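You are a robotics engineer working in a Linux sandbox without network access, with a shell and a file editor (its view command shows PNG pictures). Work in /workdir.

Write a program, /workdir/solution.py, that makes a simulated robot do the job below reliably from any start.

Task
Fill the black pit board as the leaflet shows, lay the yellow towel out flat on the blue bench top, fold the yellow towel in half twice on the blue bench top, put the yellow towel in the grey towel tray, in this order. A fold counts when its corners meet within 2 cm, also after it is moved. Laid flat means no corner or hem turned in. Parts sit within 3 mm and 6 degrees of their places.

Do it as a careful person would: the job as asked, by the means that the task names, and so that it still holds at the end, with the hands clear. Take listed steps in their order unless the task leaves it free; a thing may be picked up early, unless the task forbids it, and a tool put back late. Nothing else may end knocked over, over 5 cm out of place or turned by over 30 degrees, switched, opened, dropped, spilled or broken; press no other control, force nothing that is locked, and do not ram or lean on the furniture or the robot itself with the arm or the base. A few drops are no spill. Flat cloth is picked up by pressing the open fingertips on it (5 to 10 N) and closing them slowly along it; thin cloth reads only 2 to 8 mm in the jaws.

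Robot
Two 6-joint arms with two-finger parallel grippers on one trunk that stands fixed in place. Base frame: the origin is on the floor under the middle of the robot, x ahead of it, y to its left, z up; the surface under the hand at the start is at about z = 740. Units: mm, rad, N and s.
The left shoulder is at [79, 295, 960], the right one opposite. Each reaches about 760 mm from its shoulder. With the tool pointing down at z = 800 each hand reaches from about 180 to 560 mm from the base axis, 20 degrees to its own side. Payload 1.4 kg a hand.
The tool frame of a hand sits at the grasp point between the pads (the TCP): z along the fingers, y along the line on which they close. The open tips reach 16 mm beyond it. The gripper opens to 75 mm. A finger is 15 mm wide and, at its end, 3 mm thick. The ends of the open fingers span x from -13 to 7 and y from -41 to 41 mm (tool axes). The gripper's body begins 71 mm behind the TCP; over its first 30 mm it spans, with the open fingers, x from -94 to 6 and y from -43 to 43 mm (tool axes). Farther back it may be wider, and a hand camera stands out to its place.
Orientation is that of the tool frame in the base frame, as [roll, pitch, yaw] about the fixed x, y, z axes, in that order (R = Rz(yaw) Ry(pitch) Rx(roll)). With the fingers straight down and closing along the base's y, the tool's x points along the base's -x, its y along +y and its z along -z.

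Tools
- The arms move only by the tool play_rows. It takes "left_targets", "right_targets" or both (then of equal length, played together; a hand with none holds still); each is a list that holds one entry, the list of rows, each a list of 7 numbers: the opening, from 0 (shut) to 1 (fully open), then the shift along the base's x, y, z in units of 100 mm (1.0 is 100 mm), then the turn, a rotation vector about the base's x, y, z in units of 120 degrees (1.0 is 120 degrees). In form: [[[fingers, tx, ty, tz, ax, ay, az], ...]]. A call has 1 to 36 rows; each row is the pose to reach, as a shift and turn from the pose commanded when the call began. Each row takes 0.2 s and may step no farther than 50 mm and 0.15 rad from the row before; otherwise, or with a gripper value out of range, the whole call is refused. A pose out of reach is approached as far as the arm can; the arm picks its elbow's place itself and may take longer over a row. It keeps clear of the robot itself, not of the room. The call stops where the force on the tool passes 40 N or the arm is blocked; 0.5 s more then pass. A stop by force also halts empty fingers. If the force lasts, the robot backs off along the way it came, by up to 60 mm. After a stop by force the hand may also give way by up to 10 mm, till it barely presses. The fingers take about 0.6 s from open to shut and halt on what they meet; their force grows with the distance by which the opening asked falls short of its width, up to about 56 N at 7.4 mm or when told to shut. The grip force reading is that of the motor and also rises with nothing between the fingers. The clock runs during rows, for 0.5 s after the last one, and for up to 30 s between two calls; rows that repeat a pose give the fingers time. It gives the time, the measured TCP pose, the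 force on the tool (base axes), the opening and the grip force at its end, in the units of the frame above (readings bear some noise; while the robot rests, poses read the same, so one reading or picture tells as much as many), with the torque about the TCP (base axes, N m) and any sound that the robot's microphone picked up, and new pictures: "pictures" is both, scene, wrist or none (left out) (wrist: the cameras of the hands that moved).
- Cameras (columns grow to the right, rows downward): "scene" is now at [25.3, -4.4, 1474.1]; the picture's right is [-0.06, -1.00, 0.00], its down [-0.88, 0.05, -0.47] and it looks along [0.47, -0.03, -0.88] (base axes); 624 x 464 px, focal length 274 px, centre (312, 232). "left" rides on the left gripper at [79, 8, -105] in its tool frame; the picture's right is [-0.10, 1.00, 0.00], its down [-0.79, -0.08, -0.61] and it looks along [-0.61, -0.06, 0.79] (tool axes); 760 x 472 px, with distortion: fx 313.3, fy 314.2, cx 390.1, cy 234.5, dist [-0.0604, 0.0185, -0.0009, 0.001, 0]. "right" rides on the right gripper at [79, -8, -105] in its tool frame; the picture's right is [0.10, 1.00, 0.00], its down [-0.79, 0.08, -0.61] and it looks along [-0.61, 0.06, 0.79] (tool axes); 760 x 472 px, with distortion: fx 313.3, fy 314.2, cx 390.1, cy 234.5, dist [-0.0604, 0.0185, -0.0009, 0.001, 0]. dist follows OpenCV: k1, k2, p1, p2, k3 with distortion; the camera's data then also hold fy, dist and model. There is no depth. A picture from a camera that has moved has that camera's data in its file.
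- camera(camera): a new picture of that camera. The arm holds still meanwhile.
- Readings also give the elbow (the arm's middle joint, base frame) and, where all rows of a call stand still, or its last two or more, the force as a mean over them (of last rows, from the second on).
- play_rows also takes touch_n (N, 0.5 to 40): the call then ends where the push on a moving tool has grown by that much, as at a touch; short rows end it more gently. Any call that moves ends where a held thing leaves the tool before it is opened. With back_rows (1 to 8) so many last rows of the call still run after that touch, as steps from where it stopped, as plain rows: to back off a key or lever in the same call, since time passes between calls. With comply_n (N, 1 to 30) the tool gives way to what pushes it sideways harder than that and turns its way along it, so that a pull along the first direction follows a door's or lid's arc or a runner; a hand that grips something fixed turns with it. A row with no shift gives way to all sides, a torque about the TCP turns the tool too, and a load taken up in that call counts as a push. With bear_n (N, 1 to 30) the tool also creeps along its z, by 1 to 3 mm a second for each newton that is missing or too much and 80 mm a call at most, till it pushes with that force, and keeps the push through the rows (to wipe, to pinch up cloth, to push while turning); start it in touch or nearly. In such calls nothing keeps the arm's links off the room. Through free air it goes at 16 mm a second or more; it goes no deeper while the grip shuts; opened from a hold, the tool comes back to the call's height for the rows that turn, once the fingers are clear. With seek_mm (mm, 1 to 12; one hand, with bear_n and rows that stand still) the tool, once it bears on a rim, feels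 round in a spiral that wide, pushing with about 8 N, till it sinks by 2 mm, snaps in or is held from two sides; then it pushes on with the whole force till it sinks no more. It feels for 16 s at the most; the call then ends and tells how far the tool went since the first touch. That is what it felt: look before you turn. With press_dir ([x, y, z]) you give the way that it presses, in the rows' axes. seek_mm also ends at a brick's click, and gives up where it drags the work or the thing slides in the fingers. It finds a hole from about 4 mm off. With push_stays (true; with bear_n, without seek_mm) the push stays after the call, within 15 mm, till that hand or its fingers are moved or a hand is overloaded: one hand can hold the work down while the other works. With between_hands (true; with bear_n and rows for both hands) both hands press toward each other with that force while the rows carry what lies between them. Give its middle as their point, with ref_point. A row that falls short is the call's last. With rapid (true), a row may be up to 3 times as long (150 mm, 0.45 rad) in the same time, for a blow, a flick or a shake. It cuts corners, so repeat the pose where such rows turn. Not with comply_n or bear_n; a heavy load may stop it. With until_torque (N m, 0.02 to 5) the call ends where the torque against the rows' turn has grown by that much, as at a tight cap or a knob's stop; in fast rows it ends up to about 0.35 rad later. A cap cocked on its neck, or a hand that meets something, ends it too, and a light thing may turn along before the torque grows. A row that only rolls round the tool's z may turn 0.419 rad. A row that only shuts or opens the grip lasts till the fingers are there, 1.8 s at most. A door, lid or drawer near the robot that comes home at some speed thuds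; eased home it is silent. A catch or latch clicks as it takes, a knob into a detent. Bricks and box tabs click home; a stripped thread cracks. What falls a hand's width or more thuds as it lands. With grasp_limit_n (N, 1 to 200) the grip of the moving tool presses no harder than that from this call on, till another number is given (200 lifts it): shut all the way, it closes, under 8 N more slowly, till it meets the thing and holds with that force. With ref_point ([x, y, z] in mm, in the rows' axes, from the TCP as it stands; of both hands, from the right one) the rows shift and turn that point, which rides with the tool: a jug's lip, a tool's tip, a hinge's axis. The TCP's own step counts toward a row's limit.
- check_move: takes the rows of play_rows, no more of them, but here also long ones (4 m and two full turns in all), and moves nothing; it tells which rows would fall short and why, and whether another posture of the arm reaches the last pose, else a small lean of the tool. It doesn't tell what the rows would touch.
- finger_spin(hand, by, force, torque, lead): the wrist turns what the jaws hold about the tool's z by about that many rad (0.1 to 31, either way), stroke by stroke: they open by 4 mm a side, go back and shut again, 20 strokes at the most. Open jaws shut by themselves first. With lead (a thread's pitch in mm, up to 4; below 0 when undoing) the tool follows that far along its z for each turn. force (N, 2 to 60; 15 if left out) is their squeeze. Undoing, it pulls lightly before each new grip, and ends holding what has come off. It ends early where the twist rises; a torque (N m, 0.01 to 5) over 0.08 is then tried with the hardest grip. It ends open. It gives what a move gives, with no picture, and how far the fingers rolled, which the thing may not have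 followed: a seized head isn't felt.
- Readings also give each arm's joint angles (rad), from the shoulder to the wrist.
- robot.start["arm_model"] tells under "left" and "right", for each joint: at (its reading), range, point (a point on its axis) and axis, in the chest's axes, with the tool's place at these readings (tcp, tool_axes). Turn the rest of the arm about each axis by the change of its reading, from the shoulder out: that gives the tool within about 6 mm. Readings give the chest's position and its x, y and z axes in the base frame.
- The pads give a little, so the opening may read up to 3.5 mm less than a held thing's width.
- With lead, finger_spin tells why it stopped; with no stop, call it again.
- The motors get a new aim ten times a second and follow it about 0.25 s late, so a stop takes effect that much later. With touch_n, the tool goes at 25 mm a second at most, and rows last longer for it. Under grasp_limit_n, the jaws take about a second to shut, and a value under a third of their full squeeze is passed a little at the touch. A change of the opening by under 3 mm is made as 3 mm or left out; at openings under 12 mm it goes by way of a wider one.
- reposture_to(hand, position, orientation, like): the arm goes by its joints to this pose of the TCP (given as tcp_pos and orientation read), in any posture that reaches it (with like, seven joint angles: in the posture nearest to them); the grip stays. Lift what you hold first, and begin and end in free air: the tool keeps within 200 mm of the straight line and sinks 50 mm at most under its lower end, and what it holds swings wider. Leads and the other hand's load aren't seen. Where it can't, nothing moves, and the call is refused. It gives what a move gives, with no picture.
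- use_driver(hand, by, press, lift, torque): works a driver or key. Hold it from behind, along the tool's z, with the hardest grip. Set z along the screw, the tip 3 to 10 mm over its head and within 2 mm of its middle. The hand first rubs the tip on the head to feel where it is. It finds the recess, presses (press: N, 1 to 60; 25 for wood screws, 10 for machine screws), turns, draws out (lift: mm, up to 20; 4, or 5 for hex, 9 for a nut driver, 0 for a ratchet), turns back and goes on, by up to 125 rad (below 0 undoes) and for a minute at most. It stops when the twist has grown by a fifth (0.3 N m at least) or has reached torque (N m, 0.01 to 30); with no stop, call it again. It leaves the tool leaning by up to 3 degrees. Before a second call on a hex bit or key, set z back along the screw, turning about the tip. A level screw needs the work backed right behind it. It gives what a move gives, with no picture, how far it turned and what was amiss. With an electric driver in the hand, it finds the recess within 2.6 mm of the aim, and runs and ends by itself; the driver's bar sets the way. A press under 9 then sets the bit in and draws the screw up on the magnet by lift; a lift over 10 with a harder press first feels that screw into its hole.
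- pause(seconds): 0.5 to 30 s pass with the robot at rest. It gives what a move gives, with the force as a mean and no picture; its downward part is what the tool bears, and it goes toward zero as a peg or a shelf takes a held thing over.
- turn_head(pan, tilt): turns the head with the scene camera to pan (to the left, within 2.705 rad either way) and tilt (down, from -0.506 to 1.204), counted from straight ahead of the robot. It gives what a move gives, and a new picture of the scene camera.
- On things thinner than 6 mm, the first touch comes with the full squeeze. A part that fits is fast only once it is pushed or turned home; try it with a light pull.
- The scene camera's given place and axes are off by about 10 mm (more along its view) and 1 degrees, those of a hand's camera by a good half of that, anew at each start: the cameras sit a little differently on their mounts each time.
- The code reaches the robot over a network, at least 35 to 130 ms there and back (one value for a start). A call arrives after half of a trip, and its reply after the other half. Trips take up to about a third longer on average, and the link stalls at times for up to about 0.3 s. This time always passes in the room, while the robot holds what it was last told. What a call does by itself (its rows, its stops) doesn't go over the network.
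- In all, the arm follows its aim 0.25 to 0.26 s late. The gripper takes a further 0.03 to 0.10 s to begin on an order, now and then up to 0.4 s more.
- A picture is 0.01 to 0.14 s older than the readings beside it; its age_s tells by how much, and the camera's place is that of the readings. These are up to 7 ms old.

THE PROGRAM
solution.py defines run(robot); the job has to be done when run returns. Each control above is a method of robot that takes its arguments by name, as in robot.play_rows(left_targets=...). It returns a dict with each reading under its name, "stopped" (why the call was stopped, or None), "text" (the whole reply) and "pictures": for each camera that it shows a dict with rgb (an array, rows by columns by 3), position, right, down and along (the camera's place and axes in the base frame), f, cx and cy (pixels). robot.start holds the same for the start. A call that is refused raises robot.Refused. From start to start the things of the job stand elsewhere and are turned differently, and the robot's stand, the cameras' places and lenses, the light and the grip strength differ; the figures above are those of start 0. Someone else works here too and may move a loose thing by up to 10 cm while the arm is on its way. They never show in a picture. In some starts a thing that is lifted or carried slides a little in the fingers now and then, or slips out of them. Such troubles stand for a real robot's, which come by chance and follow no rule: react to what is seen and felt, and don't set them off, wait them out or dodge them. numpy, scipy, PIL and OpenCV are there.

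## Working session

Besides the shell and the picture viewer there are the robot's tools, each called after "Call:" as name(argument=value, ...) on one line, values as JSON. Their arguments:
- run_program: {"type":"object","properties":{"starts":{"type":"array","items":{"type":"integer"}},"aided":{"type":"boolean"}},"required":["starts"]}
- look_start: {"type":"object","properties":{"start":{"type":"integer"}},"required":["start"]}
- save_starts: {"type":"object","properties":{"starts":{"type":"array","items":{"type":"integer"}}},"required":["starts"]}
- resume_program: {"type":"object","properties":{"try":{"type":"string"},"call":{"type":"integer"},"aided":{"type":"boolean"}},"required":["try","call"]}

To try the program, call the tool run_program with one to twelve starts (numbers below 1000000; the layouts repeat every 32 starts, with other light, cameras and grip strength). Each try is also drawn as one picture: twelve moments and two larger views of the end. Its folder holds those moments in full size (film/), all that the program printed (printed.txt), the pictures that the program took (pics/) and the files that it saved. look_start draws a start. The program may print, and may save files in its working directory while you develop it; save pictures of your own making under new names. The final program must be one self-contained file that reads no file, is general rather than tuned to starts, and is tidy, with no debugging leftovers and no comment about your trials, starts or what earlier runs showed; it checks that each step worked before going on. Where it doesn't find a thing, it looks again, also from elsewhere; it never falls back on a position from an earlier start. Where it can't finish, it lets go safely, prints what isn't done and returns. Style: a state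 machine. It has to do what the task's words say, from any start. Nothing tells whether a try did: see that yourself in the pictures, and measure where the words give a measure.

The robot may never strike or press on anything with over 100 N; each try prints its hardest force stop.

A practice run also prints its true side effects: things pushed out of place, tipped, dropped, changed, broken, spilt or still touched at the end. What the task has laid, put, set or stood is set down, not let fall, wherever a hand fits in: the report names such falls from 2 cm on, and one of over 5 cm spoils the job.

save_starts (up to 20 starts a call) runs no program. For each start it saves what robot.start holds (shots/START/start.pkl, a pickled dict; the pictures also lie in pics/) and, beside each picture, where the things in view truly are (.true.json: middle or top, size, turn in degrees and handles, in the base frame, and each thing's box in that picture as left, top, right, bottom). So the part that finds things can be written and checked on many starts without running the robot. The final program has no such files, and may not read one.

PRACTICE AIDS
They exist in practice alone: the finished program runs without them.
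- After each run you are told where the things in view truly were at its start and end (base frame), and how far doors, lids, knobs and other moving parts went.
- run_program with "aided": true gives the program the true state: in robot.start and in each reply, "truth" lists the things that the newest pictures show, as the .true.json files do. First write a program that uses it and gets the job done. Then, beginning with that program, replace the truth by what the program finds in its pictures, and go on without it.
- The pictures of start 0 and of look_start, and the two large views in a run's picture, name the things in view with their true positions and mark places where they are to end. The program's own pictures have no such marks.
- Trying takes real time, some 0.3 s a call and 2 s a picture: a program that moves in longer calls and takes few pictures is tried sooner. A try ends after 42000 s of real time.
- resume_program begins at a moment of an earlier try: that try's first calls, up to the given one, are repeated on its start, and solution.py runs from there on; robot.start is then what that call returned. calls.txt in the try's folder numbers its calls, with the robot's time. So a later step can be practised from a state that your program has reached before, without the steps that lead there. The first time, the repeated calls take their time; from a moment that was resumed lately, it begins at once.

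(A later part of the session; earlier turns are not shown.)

```bash
cd /workdir; cat src/75_strokes.py
```

```text
# ---------------------------------------------------------------- strokes: pinching the cloth and carrying it

PINCH_LEANS = (-30, -15, 0, 15, 25, 35, 42)
CARRY_STYLES = np.array(list(itertools.product(range(-60, 61, 12), (*PINCH_LEANS, 52, 65), range(-45, 46, 15))))
WITHDRAWAL = pose([0, 0, -45])
EMPTY = 1.0  # jaws that read less than this hold nothing

Stop = collections.namedtuple("Stop", "point heading roll", defaults=(0.0,))
Route = collections.namedtuple("Route", "cost paths")


class Manner(typing.NamedTuple):
    """How to make a stroke. Between its first two stops the jaws close on the bench. Angles are in degrees."""

    openings: tuple  # at these two stops
    rolls: tuple  # likewise
    lean: float
    bite: tuple  # the least and the most that the jaws may read with the right layers between them
    release: float  # the opening for letting go
    twist: float = 0  # how far the hand may turn off its heading once it holds; with none, it also keeps its lean


def tips_at(point, heading, lean, roll=0.0):
    """The tool pose that has the foremost edge of the fingertips at a point."""
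    turn = rz(heading) @ rx(roll) @ ry(math.pi - lean)
    return pose(point, turn) @ pose([-6.5 * np.clip(lean / rad(15), -0.85, 1), 0, -16.2])


def tips_of(arm):
    return apply(arm.T, [0, 0, 16.2])


def scoop(edge, outward, manner):
    """The first two stops for taking an edge: one finger pins the cloth, the other sweeps it up from outside."""

    def half_span(opening, roll):
        return opening / 2 * (UP * math.sin(roll) - outward * math.cos(roll))

    jaws = list(zip(manner.openings, np.radians(manner.rolls)))
    pin = edge + 8 * outward + UP + 2 * half_span(*jaws[0])
    return [Stop(pin - half_span(opening, roll), bearing(outward) - math.pi / 2, -roll) for opening, roll in jaws]


def cheapest(routes):
    return min(filter(None, routes), key=lambda route: route[0], default=None)


def part_of(paths, first, last=None):
    return {arm: path[first:last] for arm, path in paths.items()}


class Ground:
    """A map of how far each spot of the bench top lies from things, from the edges and from the head's blind zone."""

    CELL, LOW = 3.0, np.array([100.0, -900.0])

    def __init__(self, scene, things):
        x, y = np.mgrid[0:300, 0:600] * self.CELL + self.LOW[:, None, None]
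        low, high = scene.bounds()
        free = ((x > max(low[0] - 6, 180)) & (x < high[0]) & (y > low[1]) & (y < high[1])).astype(np.uint8)
        for solids, T in things:
            cells = self.cells(apply(T, np.vstack([solid.points for solid in solids])))
            cv2.fillConvexPoly(free, cv2.convexHull(cells[:, ::-1].astype(np.int32)), 0)
        self.map = self.CELL * (cv2.distanceTransform(free, cv2.DIST_L2, 5) - cv2.distanceTransform(1 - free, cv2.DIST_L2, 5))

    def cells(self, points):
        return np.clip(((points[..., :2] - self.LOW) / self.CELL).round().astype(int), 0, [299, 599])

    def room(self, middles, turn, length, width):
        """The least clearance round rectangles whose length lies along a direction."""
        share = np.linspace(-0.5, 0.5, 16)
        rim = np.array([(s * length, e * width, 0) for a in share for b in (-0.5, 0.5) for s, e in ((a, b), (b, a))])
        cells = self.cells(np.asarray(middles)[..., None, :] + rim @ rz(turn).T)
        return self.map[cells[..., 0], cells[..., 1]].min(-1)


class Stroker:
    """Finds hand poses for the stops of a stroke, and makes the stroke."""

    def __init__(self, mover):
        self.mover, self.rig, self.scene, self.arms = mover, mover.rig, mover.scene, mover.arms
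        self.pinching = {}

    def route(self, arm, stops, manner, mate=None, but=()):
        """The cheapest Route of an arm through some stops, clear of the other arm's balls at each; or None."""
        clearance = self.mover.room(arm, self.scene.heap, *but, other=False)

        def pose_at(k, style):
            point, heading, roll = stops[k]
            roll = roll * math.copysign(1, 90 - style[0]) + rad(style[2])
            return tips_at(point, heading + rad(style[0]), rad(style[1]), roll)

        def awkwardness(style, first, last):
            cost = 0.0
            if any(strain(arm, pose_at(k, style)) == math.inf for k in range(first, last + 1)):
                return math.inf
            for k in range(first, last + 1):
                T, width = pose_at(k, style), manner.release if k else manner.openings[0]
                poses = [T] + [shifted(T, UP * 45)] * (k == 0) + [T @ WITHDRAWAL] * (k == len(stops) - 1)
                apart = gap_between(arm.balls(T, width), mate[k]) - ARMS_APART if mate else math.inf
                room = min(apart, *(clearance(P, width, True) for P in poses))
                cost += (max(strain(arm, P) for P in poses) + crowding(room - 5)) / (3 if k else 1)
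            return cost

        def styles_for(side):
            fixed = 2 if manner.twist else len(stops)
            leans = [(0.03 * abs(lean - manner.lean), np.array([side, lean, 0])) for lean in PINCH_LEANS]
            best = least_costly(leans, lambda choice: awkwardness(choice[1], 0, fixed - 1))
            if not best:
                return None
            cost, styles = best[0], [best[1]] * fixed
            options = CARRY_STYLES[abs(CARRY_STYLES[:, 0]) <= manner.twist] + [side, 0, 0]
            for k in range(fixed, len(stops)):
                changes = (norm(options - styles[-1], axis=1) / 70) ** 2
                twists = (norm(options - styles[0], axis=1) / 55) ** 2 * (k / len(stops)) ** 4
                best = least_costly(zip(changes + twists, options), lambda choice: awkwardness(choice[1], k, k))
                if not best:
                    return None
                cost, styles = cost + best[0], styles + [best[1]]
            return cost, styles

        best = cheapest(map(styles_for, (0, 180)))
        return best and Route(best[0], {arm: [pose_at(k, style) for k, style in enumerate(best[1])]})

    def plan(self, strokes, manner, but=()):
        """The cheapest Route for one or two arms, each with some (cost, stops) to choose from; or None."""
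        whole, mate = Route(0.0, {}), None
        for arm, choices in strokes.items():
            best = None
            for cost, stops in sorted(choices, key=lambda choice: choice[0]):
                route = (not best or cost < best.cost) and self.route(arm, stops, manner, mate, but)
                best = cheapest([best, route and Route(cost + route.cost, route.paths)])
            if not best:
                return None
            whole = Route(whole.cost + best.cost, whole.paths | best.paths)
            mate = [arm.balls(T, manner.openings[0]) for T in best.paths[arm]]
        return whole

    def solo(self, choices, manner, but=()):
        """The cheapest Route for either arm alone, or None."""
        return cheapest(self.plan({arm: choices}, manner, but) for arm in self.arms.values())

    def displacement(self, arm, point, reach=60):
        """How far the towel's rim round a point lies from where the head saw it, by the hand's picture; or None."""
        view, slack, cell = self.rig.hand_view(arm), 10, 2.5
        plan = Plan(view, point - reach, point + reach, BENCH + 4, cell)
        free = unhidden(view, view.things + gripper(self.mover.other(arm).T, self.mover.other(arm).width))
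        valid = ((plan.of(free) > 0.5) & plan.seen).astype(np.float32)
        seen = plan.of(yellow(view).astype(np.float32)) > 0.5
        expected = np.zeros(np.array(valid.shape) + 2 * slack, np.float32)
        cells = (self.scene.towel.rim[:, :2] - plan.low) / cell + slack
        cv2.fillPoly(expected, [(cells[:, ::-1] * 16).round().astype(np.int32)], 1, shift=4)
        wrong = cv2.matchTemplate(expected, valid * (1 - 2 * seen).astype(np.float32), cv2.TM_CCORR) + (valid * seen).sum()
        shifts = -cell * (np.moveaxis(np.indices(wrong.shape), 0, 2) - slack)
        k = np.unravel_index((wrong + 0.1 * (shifts**2).sum(2)).argmin(), wrong.shape)
        return np.r_[shifts[k], 0], wrong[k] / (valid.sum() + 100)

    def approach(self, goals, manner):
        """Bring the open fingertips to just over their places, and see that the towel still lies there."""
        for k, (arm, T) in enumerate(goals.items()):
            arm.opening = manner.openings[0]
            self.mover.travel(arm, shifted(T, UP * 45), margin=18, but=(self.scene.heap,), alone=k == 0)
        for arm, T in goals.items():
            shift, mismatch = self.displacement(arm, T[:3, 3])
            if norm(shift) > 20 or mismatch > 0.25:
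                raise Trouble("the towel is not where it was seen")
        for height in (20, 11):
            self.rig.settle({arm: shifted(T, UP * height) for arm, T in goals.items()}, tries=1)

    def sweep_shut(self, paths, manner):
        """Close the jaws on the bench from the first pose of each path to the second, and then shut them."""
        rows = {}
        for arm, (start, end, *_) in paths.items():
            lag = arm.true(arm.aim)[:3, 3] - start[:3, 3]
            rows[arm] = [arm.reading_at(shifted(T, lag)) for T in line(start, end, 7)]
            arm.opening = manner.openings[1]
        widths = np.linspace(*manner.openings, 8)[1:]
        self.rig.send(rows, {arm: widths for arm in paths}, bear_n=5, press_dir=[0, 0, -1])
        self.rig.grip({arm: 0 for arm in paths}, bear_n=5, press_dir=[0, 0, -1])

    def pinch(self, route, manner):
        """Take the towel at the start of a Route and raise it a little; gives the rest of its paths."""
        if not route:
            raise Trouble("the towel is out of reach")
        paths = route.paths
        self.approach({arm: path[0] for arm, path in paths.items()}, manner)
        self.pinching = paths
        self.rig.press(paths, 5, 5)
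        self.sweep_shut(paths, manner)
        self.rig.lift(paths, 35)
        if not all(manner.bite[0] < arm.width < manner.bite[1] for arm in paths):
            self.release(manner.openings[0])
            raise Trouble("a pinch has not taken the layers it should")
        return part_of(paths, 2)

    def carry(self, paths, speed=0.4, rest=0):
        """Follow paths in step, by straight lines."""
        lines = {arm: [T for A, B in zip([arm.T] + path, path) for T in line(A, B, 4)] for arm, path in paths.items()}
        if self.rig.play(lines, speed, rest, trust=0.7) or any(arm.width < EMPTY for arm in paths):
            raise Trouble("the towel has slipped or caught on something")

    def lay(self, paths, manner):
        """Carry the cloth to just the place where the paths end, and let it go."""
        self.carry(paths)
        self.rig.settle({arm: path[-1] for arm, path in paths.items()}, tries=1, speed=0.3)
        self.release(manner.release)

    def stroke(self, route, manner):
        self.lay(self.pinch(route, manner), manner)

    def set_down(self):
        """End a stroke that went wrong: at its end if the cloth has slipped, else back where it began."""
        if self.pinching:
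            passed = max(np.argmin([strides(arm.T, T) for T in path]) for arm, path in self.pinching.items())
            way = 1 if any(arm.width < EMPTY for arm in self.pinching) else -1
            paths = {arm: [shifted(T, UP * 10) for T in path[passed::way]] for arm, path in self.pinching.items()}
            try:
                self.rig.play(paths, 0.4, trust=1.0)
            finally:
                self.release(40)

    def release(self, opening):
        """Open the jaws and draw the fingers out of the cloth."""
        arms, self.pinching = self.pinching, {}
        self.rig.grip({arm: opening for arm in arms}, 2)
        paths = {}
        for arm in arms:
            free = within_reach(arm, arm.T, shifted(arm.T @ WITHDRAWAL, UP * 5))
            paths[arm] = line(arm.T, free, 4) + line(free, within_reach(arm, free, shifted(free, UP * 40)), 4)
        self.rig.play(paths, 0.3, trust=1.0)
```

```bash
cd /workdir; cat src/80_towel.py
```

```text
# ---------------------------------------------------------------- handling the towel

CORNER = Manner(openings=(44, 8), rolls=(9, 9), lean=22, bite=(EMPTY, 11), release=30, twist=60)
HEM = Manner(openings=(44, 8), rolls=(9, 9), lean=12, bite=(EMPTY, 6.8), release=26)
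END = Manner(openings=(44, 8), rolls=(9, 9), lean=25, bite=(5.2, 12), release=26)
STACK = Manner(openings=(56, 16), rolls=(15, 32), lean=15, bite=(6.5, 20), release=34)
WALL = Manner(openings=(36, 36), rolls=(0, 0), lean=10, bite=(0.8, 8), release=24, twist=6)

# Paths of the fingertips on which hanging cloth is laid without tucking under, as (distance, height): the distance
# counts from where the held hem is to lie, towards the rest of the cloth.
SHEET_LAYING = ((365, 298), (312, 272), (222, 200), (112, 95), (50, 32), (28, 14))
FOLD_LAYING = ((-45, 298), (-5, 268), (75, 195), (125, 138), (100, 100), (56, 62), (35, 26), (33, 16))
FOLD_ROLL = -27
STACK_LAYING = ((125, 175), (92, 139), (42, 99), (8, 54), (0, 28))
SQUEEZING = 1.5
USUAL_FACING = rad(-150)
INSET, SIDESTEP = 15, 5

Place = collections.namedtuple("Place", "cost middle turn")


def square(middle, turn, side=SHEET):
    """A square's corners, anticlockwise from the near left one."""
    return middle + side / 2 * np.array([[-1, 1, 0], [-1, -1, 0], [1, -1, 0], [1, 1, 0]]) @ rz(turn).T


def strip_of(sheet, setback):
    """The corners of the strip that a sheet gives, when its hems come to lie so far behind the near one."""
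    left = unit(sheet[0] - sheet[1])
    ahead = np.cross(left, UP)
    hems = (sheet[0] + sheet[1]) / 2 + setback * ahead
    return hems + SHEET / 2 * np.array([left, -left, ahead - left, ahead + left])


def is_flat(towel):
    sides = norm(sides_of(towel.quad()), axis=1)
    return towel.area > 0.955 * SHEET**2 and towel.flaw() < 12 and abs(sides - SHEET).max() < 18


def is_strip(towel):
    sides = norm(sides_of(towel.quad()), axis=1) - np.array([1, 0.5, 1, 0.5]) * SHEET
    return 0.48 < towel.area / SHEET**2 < 0.535 and towel.flaw() < 13 and abs(sides).max() < 16


def is_stack(towel):
    sides = norm(sides_of(towel.quad()), axis=1)
    return 0.23 < towel.area / SHEET**2 < 0.31 and towel.flaw() < 15 and 135 < sides.min() <= sides.max() < 172


def lies_in(tray, towel):
    return (abs(apply(inv(tray.T), towel.rim)[:, :2]) < [122, 117]).all()


class Folder:
    """Plans the two folds and the way into the tray.

    The first fold leaves a strip with its open side towards the robot. The second carries one end of the strip over
    to the other: to the left for the way 1, to the right for -1. The stack is then taken by that open side, where
    the jaws keep its four layers from shifting.
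    """

    def __init__(self, stroker):
        self.stroker, self.scene, self.arms = stroker, stroker.scene, stroker.arms

    def first_fold(self, hem, goal):
        """The Route for letting the sheet hang by the ends of its near hem, and laying it down double up to a goal."""
        left = unit(hem[0] - hem[1])
        ahead, strokes = np.cross(left, UP), {}
        for hand, corner, end in zip(("left", "right"), hem, goal):
            inset = -INSET * SIDE[hand] * left
            stops = scoop(corner + inset, -ahead, HEM)
            points = [stops[1].point + s * ahead + UP * z for s, z in ((30, 110), (40, 220))]
            points += [end + inset + s * ahead + UP * z for s, z in FOLD_LAYING]
            strokes[self.arms[hand]] = [(0, stops + [Stop(point, stops[0].heading, rad(FOLD_ROLL)) for point in points])]
        return self.stroker.plan(strokes, HEM)

    def see_corners(self, towel, guesses):
        """The ends of the towel's near hem, if they lie square and a hem's length apart; else None."""
        ends = [towel and towel.corner(guess, bearing(guesses[0] - guesses[1])) for guess in guesses]
        found = all(end is not None for end in ends) and -20 < norm(ends[0] - ends[1]) - SHEET < 10
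        return np.array(ends) if found else None

    def fold(self, setback, way):
        """Make the first fold. Once its lower half lies, the head sees where the held corners have to go.

        These are set a little aside, to make up for the outer layer's longer way round the second fold.
        """
        stroker, sheet = self.stroker, self.scene.towel.quad()
        hem, goal = self.see_corners(self.scene.towel, sheet[:2]), strip_of(sheet, setback)[:2]
        paths = stroker.pinch(self.first_fold(sheet[:2] if hem is None else hem, goal), HEM)
        for attempt in range(3):
            stroker.carry(part_of(paths, 2 if attempt else 0, 3), 0.6, rest=2)
            stroker.carry(part_of(paths, 3, 6), 0.5)
            lower = self.see_corners(Patch.seen(stroker.rig.head_view(), *self.scene.bounds()), goal)
            if lower is not None:
                left = unit(lower[0] - lower[1])
                shifts = lower - goal + way * SIDESTEP * (left + np.outer([1, -1], np.cross(left, UP)))
                closing = {arm: [shifted(T, d) for T in paths[arm][6:]] for arm, d in zip(paths, shifts)}
                return stroker.lay(closing, HEM)
        raise Trouble("the towel's lower half does not lie straight")

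    def second_fold(self, strip, way):
        """The Route for carrying one end of the strip over onto the other."""
        lead, other = ((strip[1] + strip[2]) / 2, (strip[0] + strip[3]) / 2)[::way]
        along = unit(other - lead)
        stops = scoop(lead, -along, END)
        start, goal = at_height(stops[1].point, BENCH), other - 43 * along + 4 * unit(strip[0] - strip[3])
        for angle in np.radians([35, 70, 110, 145, 180]):
            point = start + (goal - start) * (1 - math.cos(angle)) / 2 + UP * (7 + 100 * math.sin(angle) + 4.5 * angle)
            stops.append(Stop(point, stops[0].heading, min(rad(55), 0.4 * angle)))
        return self.stroker.solo([(0, stops)], END)

    def stowing(self, stack, way):
        """The Route for lifting the stack by its open side, near its corners, and laying it into the tray."""
        corner, nose = stack[:2][::way]
        outward = unit(np.cross(sides_of(stack)[0], UP))
        taking = scoop(corner + 57 * unit(nose - corner), outward, STACK)
        start, choices = at_height(taking[1].point, BENCH), []
        taking += [Stop(start - s * outward + UP * z, taking[0].heading, rad(-42)) for s, z in ((0, 75), (45, 140))]
        middle, turn = self.scene.tray.spot()
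        for quarter, askew, roll in itertools.product((-1, 0, 1), (0, -15, 15), (50, 63, 38)):
            swing = wrap(turn - bearing(outward), math.pi / 2) + quarter * math.pi / 2 + rad(askew)
            goal, heading = middle + rz(swing) @ (start - stack.mean(0)), taking[0].heading + swing
            laying = [Stop(goal - s * rz(swing) @ outward + UP * z, heading, rad(-roll)) for s, z in STACK_LAYING]
            halfway = at_height((taking[-1].point + laying[0].point) / 2, BENCH + 185)
            stops = taking + [Stop(halfway, heading - swing / 2, rad(-roll))] + laying
            choices.append((abs(swing) + abs(askew) / 30 + abs(roll - 50) / 25, stops))
        return self.stroker.solo(choices, STACK)

    def finishing(self, strip, way):
        """What the second fold and the way into the tray cost together."""
        fold, middle = self.second_fold(strip, way), (strip + strip[[1, 0, 3, 2]]) / 2
        kept = np.array([1, 0, 0, 1])[:, None] == (way > 0)
        stow = fold and self.stowing(np.where(kept, strip, middle), way)
        return fold.cost + stow.cost if stow else math.inf

    def scheme(self, sheet):
        """The best (cost, setback, way) for folding a sheet that lies flat, or None."""
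        choices = []
        for setback, way in itertools.product((0, 37, 74, 111, 148), (-1, 1)):
            choices.append((abs(strip_of(sheet, setback)[:2, 0].mean() - 340) / 80 + 0.3 * (way > 0), setback, way))

        def effort(choice):
            strip = strip_of(sheet, choice[1])
            later = self.finishing(strip, choice[2])
            first = later < math.inf and self.first_fold(sheet[:2], strip[:2])
            return (first.cost + later) / 3 if first else math.inf

        return least_costly(choices, effort)


class Spreader:
    """Makes room for the towel and lays it out flat."""

    def __init__(self, folder):
        self.folder, self.stroker, self.scene, self.arms = folder, folder.stroker, folder.scene, folder.arms
        self.mover, self.rig = self.stroker.mover, self.stroker.rig

    def places(self):
        """Places with room for the spread towel, the best first."""
        ground, found, distinct = Ground(self.scene, self.scene.things(self.scene.heap)), [], []
        middles = np.array([[x, y, BENCH] for x in range(375, 520, 10) for y in range(-300, 301, 10)], float)
        for turn in np.radians(range(-30, 31, 10)):
            room = ground.room(middles, turn, SHEET, SHEET)
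            runway = ground.room(middles + 50 * level(turn), turn, SHEET, SHEET)
            costs = abs(middles - [435, 0, BENCH]) @ [0.01, 0.006, 0] + abs(turn) * 2
            costs += np.maximum(0, 35 - room) / 10 + np.maximum(0, 10 - runway) / 40
            found += [Place(cost, middle, turn) for cost, middle in zip(costs[room > 14], middles[room > 14])]
        for place in sorted(found, key=lambda place: place.cost):
            unlike = (norm(place.middle - other.middle) + 100 * abs(place.turn - other.turn) for other in distinct)
            if len(distinct) < 6 and all(difference > 35 for difference in unlike):
                distinct.append(place)
        return distinct

    def choose_place(self):
        """The best place from which the arms can also fold the towel and put it away, or None."""
        best = least_costly(self.places(), lambda place: (self.folder.scheme(square(*place[1:])) or [math.inf])[0] / 2)
        return best and Place(*best)

    def make_room(self):
        """The best place for the spread towel, and the shift by which the tray has to make way for that."""
        tray, choices = self.scene.tray, []
        home, others = tray.T, Ground(self.scene, self.scene.things(tray))
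        try:
            for shift in [np.array([x, y, 0.0]) for x in (0, 30, 60, -60, -120) for y in range(0, -151, -30)]:
                tray.T = shifted(home, shift)
                if not shift.any() or others.room(*tray.spot(), 226, 216) > 0:
                    effort = 2.5 * shift.any() + abs(shift) @ [0.02, 0.008, 0]
                    choices += [(place.cost + effort, shift) for place in self.places()[:1]]
            for _, shift in sorted(choices, key=lambda choice: choice[0]):
                tray.T = home
                if not shift.any() or self.tray_slide(shift):
                    tray.T = shifted(home, shift)
                    place = self.choose_place()
                    if place:
                        return place, shift
        finally:
            tray.T = home
        raise Trouble("there is no room to spread the towel")

    def tray_slide(self, shift):
        """The Route for sliding the tray by one of its walls, or None."""
        (middle, turn), choices = self.scene.tray.spot(), []
        for k, half in enumerate((111.5, 106.5, 111.5, 106.5)):
            outward = turn + k * math.pi / 2
            point = middle + half * level(outward) + UP * 9
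            choices.append((0, [Stop(point + share * shift, outward + math.pi / 2) for share in (0, 0, 0.5, 1)]))
        return self.stroker.solo(choices, WALL, (self.scene.tray,))

    def slide_tray(self, shift):
        """Take the tray by a wall and slide it over the bench."""
        route = self.tray_slide(shift)
        if not route:
            raise Trouble("the tray is out of reach")
        ((arm, path),) = route.paths.items()
        arm.opening = WALL.openings[0]
        self.mover.travel(arm, shifted(path[0], UP * 45), margin=20)
        for height in (22, 6, 0):
            self.rig.settle({arm: shifted(path[0], UP * height)}, tries=1, speed=0.3)
        self.stroker.pinching = route.paths
        self.rig.grip({arm: 0})
        if arm.width > WALL.bite[0]:
            self.rig.straight({arm: shifted(arm.true(arm.aim), shift)}, 0.25, rest=1)
        self.stroker.release(WALL.release)

    def holds(self, k, natural=0):
        """Ways of taking a tip of the rim, as (cost, two stops): squeezed between its hems, or scooped up from a side."""
        tip, inward = self.scene.towel.rim[k], self.scene.towel.inward(k)
        holds = [(SQUEEZING, [Stop(tip + 13 * inward + UP * 2, bearing(inward))] * 2)]
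        for angle in (-45, -22, 0, 22, 45):
            outward = rz(rad(angle)) @ -inward
            stops = scoop(tip + 19 * inward + 14 / math.cos(rad(45 - abs(angle))) * outward, outward, CORNER)
            if self.scene.towel.depth(stops[1].point) > 4:
                holds.append((abs(angle - natural) / 45, stops))
        return holds

    def spreading(self, first, last, hands, place):
        """The Route for taking the ends of a hem with these hands, letting the towel hang and drawing it out."""
        towel, ahead, strokes = self.scene.towel, level(place.turn), {}
        laying = [place.middle + (s - SHEET / 2) * ahead + UP * z for s, z in SHEET_LAYING]
        halfway = at_height((towel.rim[first] + towel.rim[last] + 2 * laying[0]) / 4, BENCH + 230)
        for hand, k, other, sense in zip(hands, (first, last), (last, first), (1, -1)):
            chord, hem = towel.rim[other] - towel.rim[k], bearing(towel.inward(k)) - sense * math.pi / 4
            across = level(place.turn - SIDE[hand] * math.pi / 2)
            swing = wrap(bearing(across) - bearing(chord))
            if abs(swing) > rad(125):
                return None
            spin, strokes[self.arms[hand]] = swing + wrap(bearing(chord) - hem), []
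            for cost, stops in self.holds(k, 45 * sense):
                (point, heading, _), final = stops[1], stops[1].heading + spin
                half, roll = SHEET / 2 - 2 - (point - towel.rim[k]) @ level(hem), level(final + math.pi / 2) @ ahead / 3
                slack = (SHEET - norm(chord)) / 4 + 8
                stops += [Stop(point + UP * 110, heading)]
                stops += [Stop(halfway - (half - slack) * rz(-swing / 2) @ across, final - spin / 2, roll / 2)]
                stops += [Stop(middle - half * across, final, roll) for middle in laying]
                strokes[self.arms[hand]].append((cost + abs(swing) / 2, stops))
        return self.stroker.plan(strokes, CORNER)

    def spread(self, place, facing):
        """Lay the towel out by two corners of a hem; tells whether any were within reach."""
        hems = self.scene.towel.hems(facing)
        for _, a, b in [hem for hem in hems[:4] if hem[0] < hems[0][0] + 1.5]:
            route = cheapest(self.spreading(a, b, hands, place) for hands in itertools.permutations(SIDE))
            if route:
                paths = self.stroker.pinch(route, CORNER)
                self.stroker.carry(part_of(paths, 0, 3), 0.6, rest=2)
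                self.stroker.carry(part_of(paths, 3), 0.5)
                self.stroker.release(CORNER.release)
                return True
        return False

    def drag(self, pulls):
        """Pull the towel in the best of some ways, each given as (cost, index on the rim, point to pull it to)."""
        towel, choices = self.scene.towel, []
        for cost, k, goal in pulls:
            pull = unit(goal - towel.rim[k])
            spin = np.clip(wrap(bearing(-pull) - bearing(towel.inward(k))), -1, 1) * (towel.depth(goal) < 0)
            for extra, stops in self.holds(k):
                start, heading, _ = stops[1]
                points = [start + UP * 45, (start + goal) / 2 + UP * 55, goal - 35 * pull + UP * 22, goal + UP * 14]
                stops += [Stop(point, heading + share * spin) for point, share in zip(points, (0, 0.6, 1, 1))]
                choices.append((cost + extra, stops))
        self.stroker.carry(self.stroker.pinch(self.stroker.solo(choices, CORNER), CORNER), 0.5)
        self.stroker.release(CORNER.release)

    def uncover(self, part, attempt):
        """Turn the towel's rim back from a part; if the part has not been seen, from each side in turn."""
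        towel = self.scene.towel
        if not towel:
            raise Trouble(f"the {part.name} is nowhere to be seen")
        spot = towel.middle + 150 * level(attempt * rad(170)) if part.T is None else part.spot()[0]
        aside = 70 * unit(towel.middle - spot) + UP * 22
        distances = norm(towel.rim - spot, axis=1)
        self.drag([(distances[k] / 12, k, towel.rim[k] + aside) for k in np.argsort(distances)[:80:4]])

    def draw_near(self, place):
        """Pull the towel by a hem's nearer end to the near side of its place."""
        towel = self.scene.towel
        ends = [min(hem[1:], key=lambda k: towel.rim[k, 0]) for hem in towel.hems(USUAL_FACING)[:1]]
        tips = [(norm(towel.rim[k] - place.middle + [150, 0, 0]) / 50 + 8 * (k not in ends), k) for k in towel.tips()]
        goals = [((70 - y) / 80, place.middle + rz(place.turn) @ [-115, y, 0]) for y in (70, 30, -10)]
        self.drag([(cost + surcharge, k, goal) for (cost, k), (surcharge, goal) in itertools.product(tips, goals)])
```

```bash
cd /workdir; cat src/90_job.py
```

```text
# ---------------------------------------------------------------- the job as a state machine

SETBACKS_ALLOWED = 16
LAYINGS_ALLOWED = 14
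UNCOVERINGS_ALLOWED = 5
MISHAPS = (Trouble, ArithmeticError, LookupError, ValueError, cv2.error)


class Job:
    """Each state does one step and gives the state that follows; the next one begins by checking that step."""

    def __init__(self, robot):
        self.rig, self.scene = Rig(robot), Scene()
        self.mover = Mover(self.rig, self.scene)
        self.handler, self.stroker = Handler(self.mover), Stroker(self.mover)
        self.folder = Folder(self.stroker)
        self.spreader = Spreader(self.folder)
        self.arms = self.rig.arms
        self.stage = self.get_ready
        self.setbacks = self.uncoverings = self.layings = self.folds = 0
        self.part = self.tray_home = self.way = None
        self.stowed = False

    def run(self):
        state = self.stage
        while state:
            try:
                state = state()
            except MISHAPS as mishap:
                print(f"Setback: {mishap}.")
                self.setbacks += 1
                self.mover.misses += 1
                state = self.recover if self.setbacks <= SETBACKS_ALLOWED else self.give_up

    def must_find(self, view, thing):
        fit = self.scene.find(view, thing, least=0.5)
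        if not fit:
            raise Trouble(f"the {thing.name} is not to be seen")
        return fit.T

    def survey(self):
        """Look at all things from the head."""
        self.mover.park()
        scene, view = self.scene, self.rig.head_view()
        if scene.board.T is None:
            scene.board.T = self.must_find(view, scene.board)
        else:
            seen = scene.find(view, scene.board, scene.board.spot()[0], least=0.5)
            if seen and norm(seen.T[:2, 3] - scene.board.T[:2, 3]) > 10:
                scene.board.T = seen.T
        scene.find_leaflet(view)
        scene.find_towel(view)
        scene.tray.T = self.must_find(view, scene.tray)
        scene.glimpse(view, [part for part in scene.parts if part.seat is None])

    def align_head(self):
        """Correct the head camera's pose by the bench top and the robot's deck."""
        self.rig.head_error = np.eye(4)
        view = self.rig.head_view()
        self.rig.head_error = inv(view.T) @ self.scene.find_bench(view)

    def get_ready(self):
        self.mover.park()
        self.rig.call("turn_head", pan=0.06 * math.sin(-2 * self.setbacks), tilt=1.05 - 0.02 * (self.setbacks % 3))
        for arm in self.arms.values():
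            find_mount(self.rig, arm)
        self.scene.board.T = None
        self.align_head()
        self.survey()
        return self.calibrate_arms

    def calibrate_arms(self):
        board, tray = self.scene.board, self.scene.tray
        for hand, views in (("right", ((tray, 4), (board, 4))), ("left", ((board, 6),))):
            arm = self.arms[hand]
            calibrate(arm, [seen for thing, count in views for seen in sightings(self.mover, arm, thing, count)])
            self.mover.travel(arm, parked(hand), rest=0)
        self.stage = self.find_part
        return self.stage

    def find_part(self):
        self.part = next((part for part in self.scene.parts if part.seat is None), None)
        if not self.part:
            return self.check_board
        found = self.handler.locate(self.part, self.handler.picker(self.part))
        if (not found or self.handler.is_covered(self.part)) and self.uncoverings < UNCOVERINGS_ALLOWED:
            return self.uncover_part
        if not found:
            return self.give_up
        return self.right_part if self.part.has_fallen() else self.seat_part

    def right_part(self):
        self.handler.set_upright(self.part)
        return self.find_part

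    def uncover_part(self):
        self.uncoverings += 1
        self.spreader.uncover(self.part, self.uncoverings)
        self.survey()
        return self.find_part

    def seat_part(self):
        self.handler.seat(self.handler.fetch(self.part))
        self.mover.misses = 0
        return self.find_part

    def check_board(self):
        for part in self.handler.astray(self.scene.seated()):
            part.seat = part.T = None
        if len(self.scene.seated()) < len(self.scene.parts):
            self.stage = self.find_part
            raise Trouble("a part is not in its place")
        self.stage = self.finish if self.stowed else self.see_towel
        return self.stage

    def see_towel(self):
        """Check the last step by the towel's shape, and choose the next."""
        self.survey()
        towel = self.scene.towel
        if not towel:
            raise Trouble("the towel is not to be seen")
        if self.folds == 2 and is_stack(towel):
            return self.put_tray_back if lies_in(self.scene.tray, towel) else self.stow
        if self.folds == 1 and is_strip(towel):
            return self.fold_again
        self.folds = 0
        return self.fold if is_flat(towel) and self.folder.scheme(towel.quad()) else self.lay_out

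    def lay_out(self):
        self.layings += 1
        if self.layings > LAYINGS_ALLOWED:
            return self.give_up
        place, shift = self.spreader.make_room()
        if shift.any():
            self.tray_home = self.scene.tray.spot()[0] if self.tray_home is None else self.tray_home
            self.spreader.slide_tray(shift)
        elif not self.spreader.spread(place, USUAL_FACING):
            self.spreader.draw_near(place)
        return self.see_towel

    def fold(self):
        _, setback, self.way = self.folder.scheme(self.scene.towel.quad())
        self.folder.fold(setback, self.way)
        self.folds = 1
        return self.see_towel

    def fold_again(self):
        strip = self.scene.towel.quad()
        costs = {way: self.folder.finishing(strip, way) + 2 * (way != self.way) for way in (1, -1)}
        self.way = min(costs, key=costs.get)
        self.folds = 1 if costs[self.way] < math.inf else 0
        self.stroker.stroke(self.folds and self.folder.second_fold(strip, self.way), END)
        self.folds = 2
        return self.see_towel

    def stow(self):
        route = self.folder.stowing(self.scene.towel.quad(), self.way)
        self.folds = 2 if route else 0
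        self.stroker.stroke(route, STACK)
        return self.see_towel

    def put_tray_back(self):
        shift = np.zeros(3) if self.tray_home is None else self.tray_home - self.scene.tray.spot()[0]
        if norm(shift) > 20:
            self.spreader.slide_tray(shift)
            return self.see_towel
        self.stowed = True
        return self.check_board

    def finish(self):
        self.mover.park()
        print("The board is filled, and the folded towel lies in the tray.")

    def recover(self):
        """Put down what the hands hold, look at everything anew and take up the stage again."""
        self.free_hands()
        if self.stage not in (self.get_ready, self.see_towel):
            self.survey()
        return self.stage

    def free_hands(self):
        self.stroker.set_down()
        for arm in self.arms.values():
            if arm.held and arm.width < arm.held.width - 5:
                arm.held = None
        holding = [arm for arm in self.arms.values() if arm.held]
        if len(holding) == 2:
            self.rig.grip({holding[0]: holding[0].width + 2 * PLAY}, grasp_limit_n=200)
            holding.pop(0).held = None
        for arm in holding:
            self.handler.put_aside(arm)
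        self.rig.grip({arm: 50 for arm in self.arms.values()}, grasp_limit_n=200)

    def give_up(self):
        """Let go safely and tell what is left."""
        for step in (self.free_hands, self.mover.park):
            try:
                step()
            except MISHAPS as mishap:
                print(f"Could not get clear: {mishap}.")
        undone = [f"the {part.name} is not on the board" for part in self.scene.parts if part.seat is None]
        undone += ["the towel is not folded twice"] * (self.folds < 2)
        undone += ["the towel is not in the tray, or the tray is not back in its place"] * (not self.stowed)
        print(f"Not done: {'; '.join(undone or ['the last check'])}.")


def run(robot):
    Job(robot).run()
```

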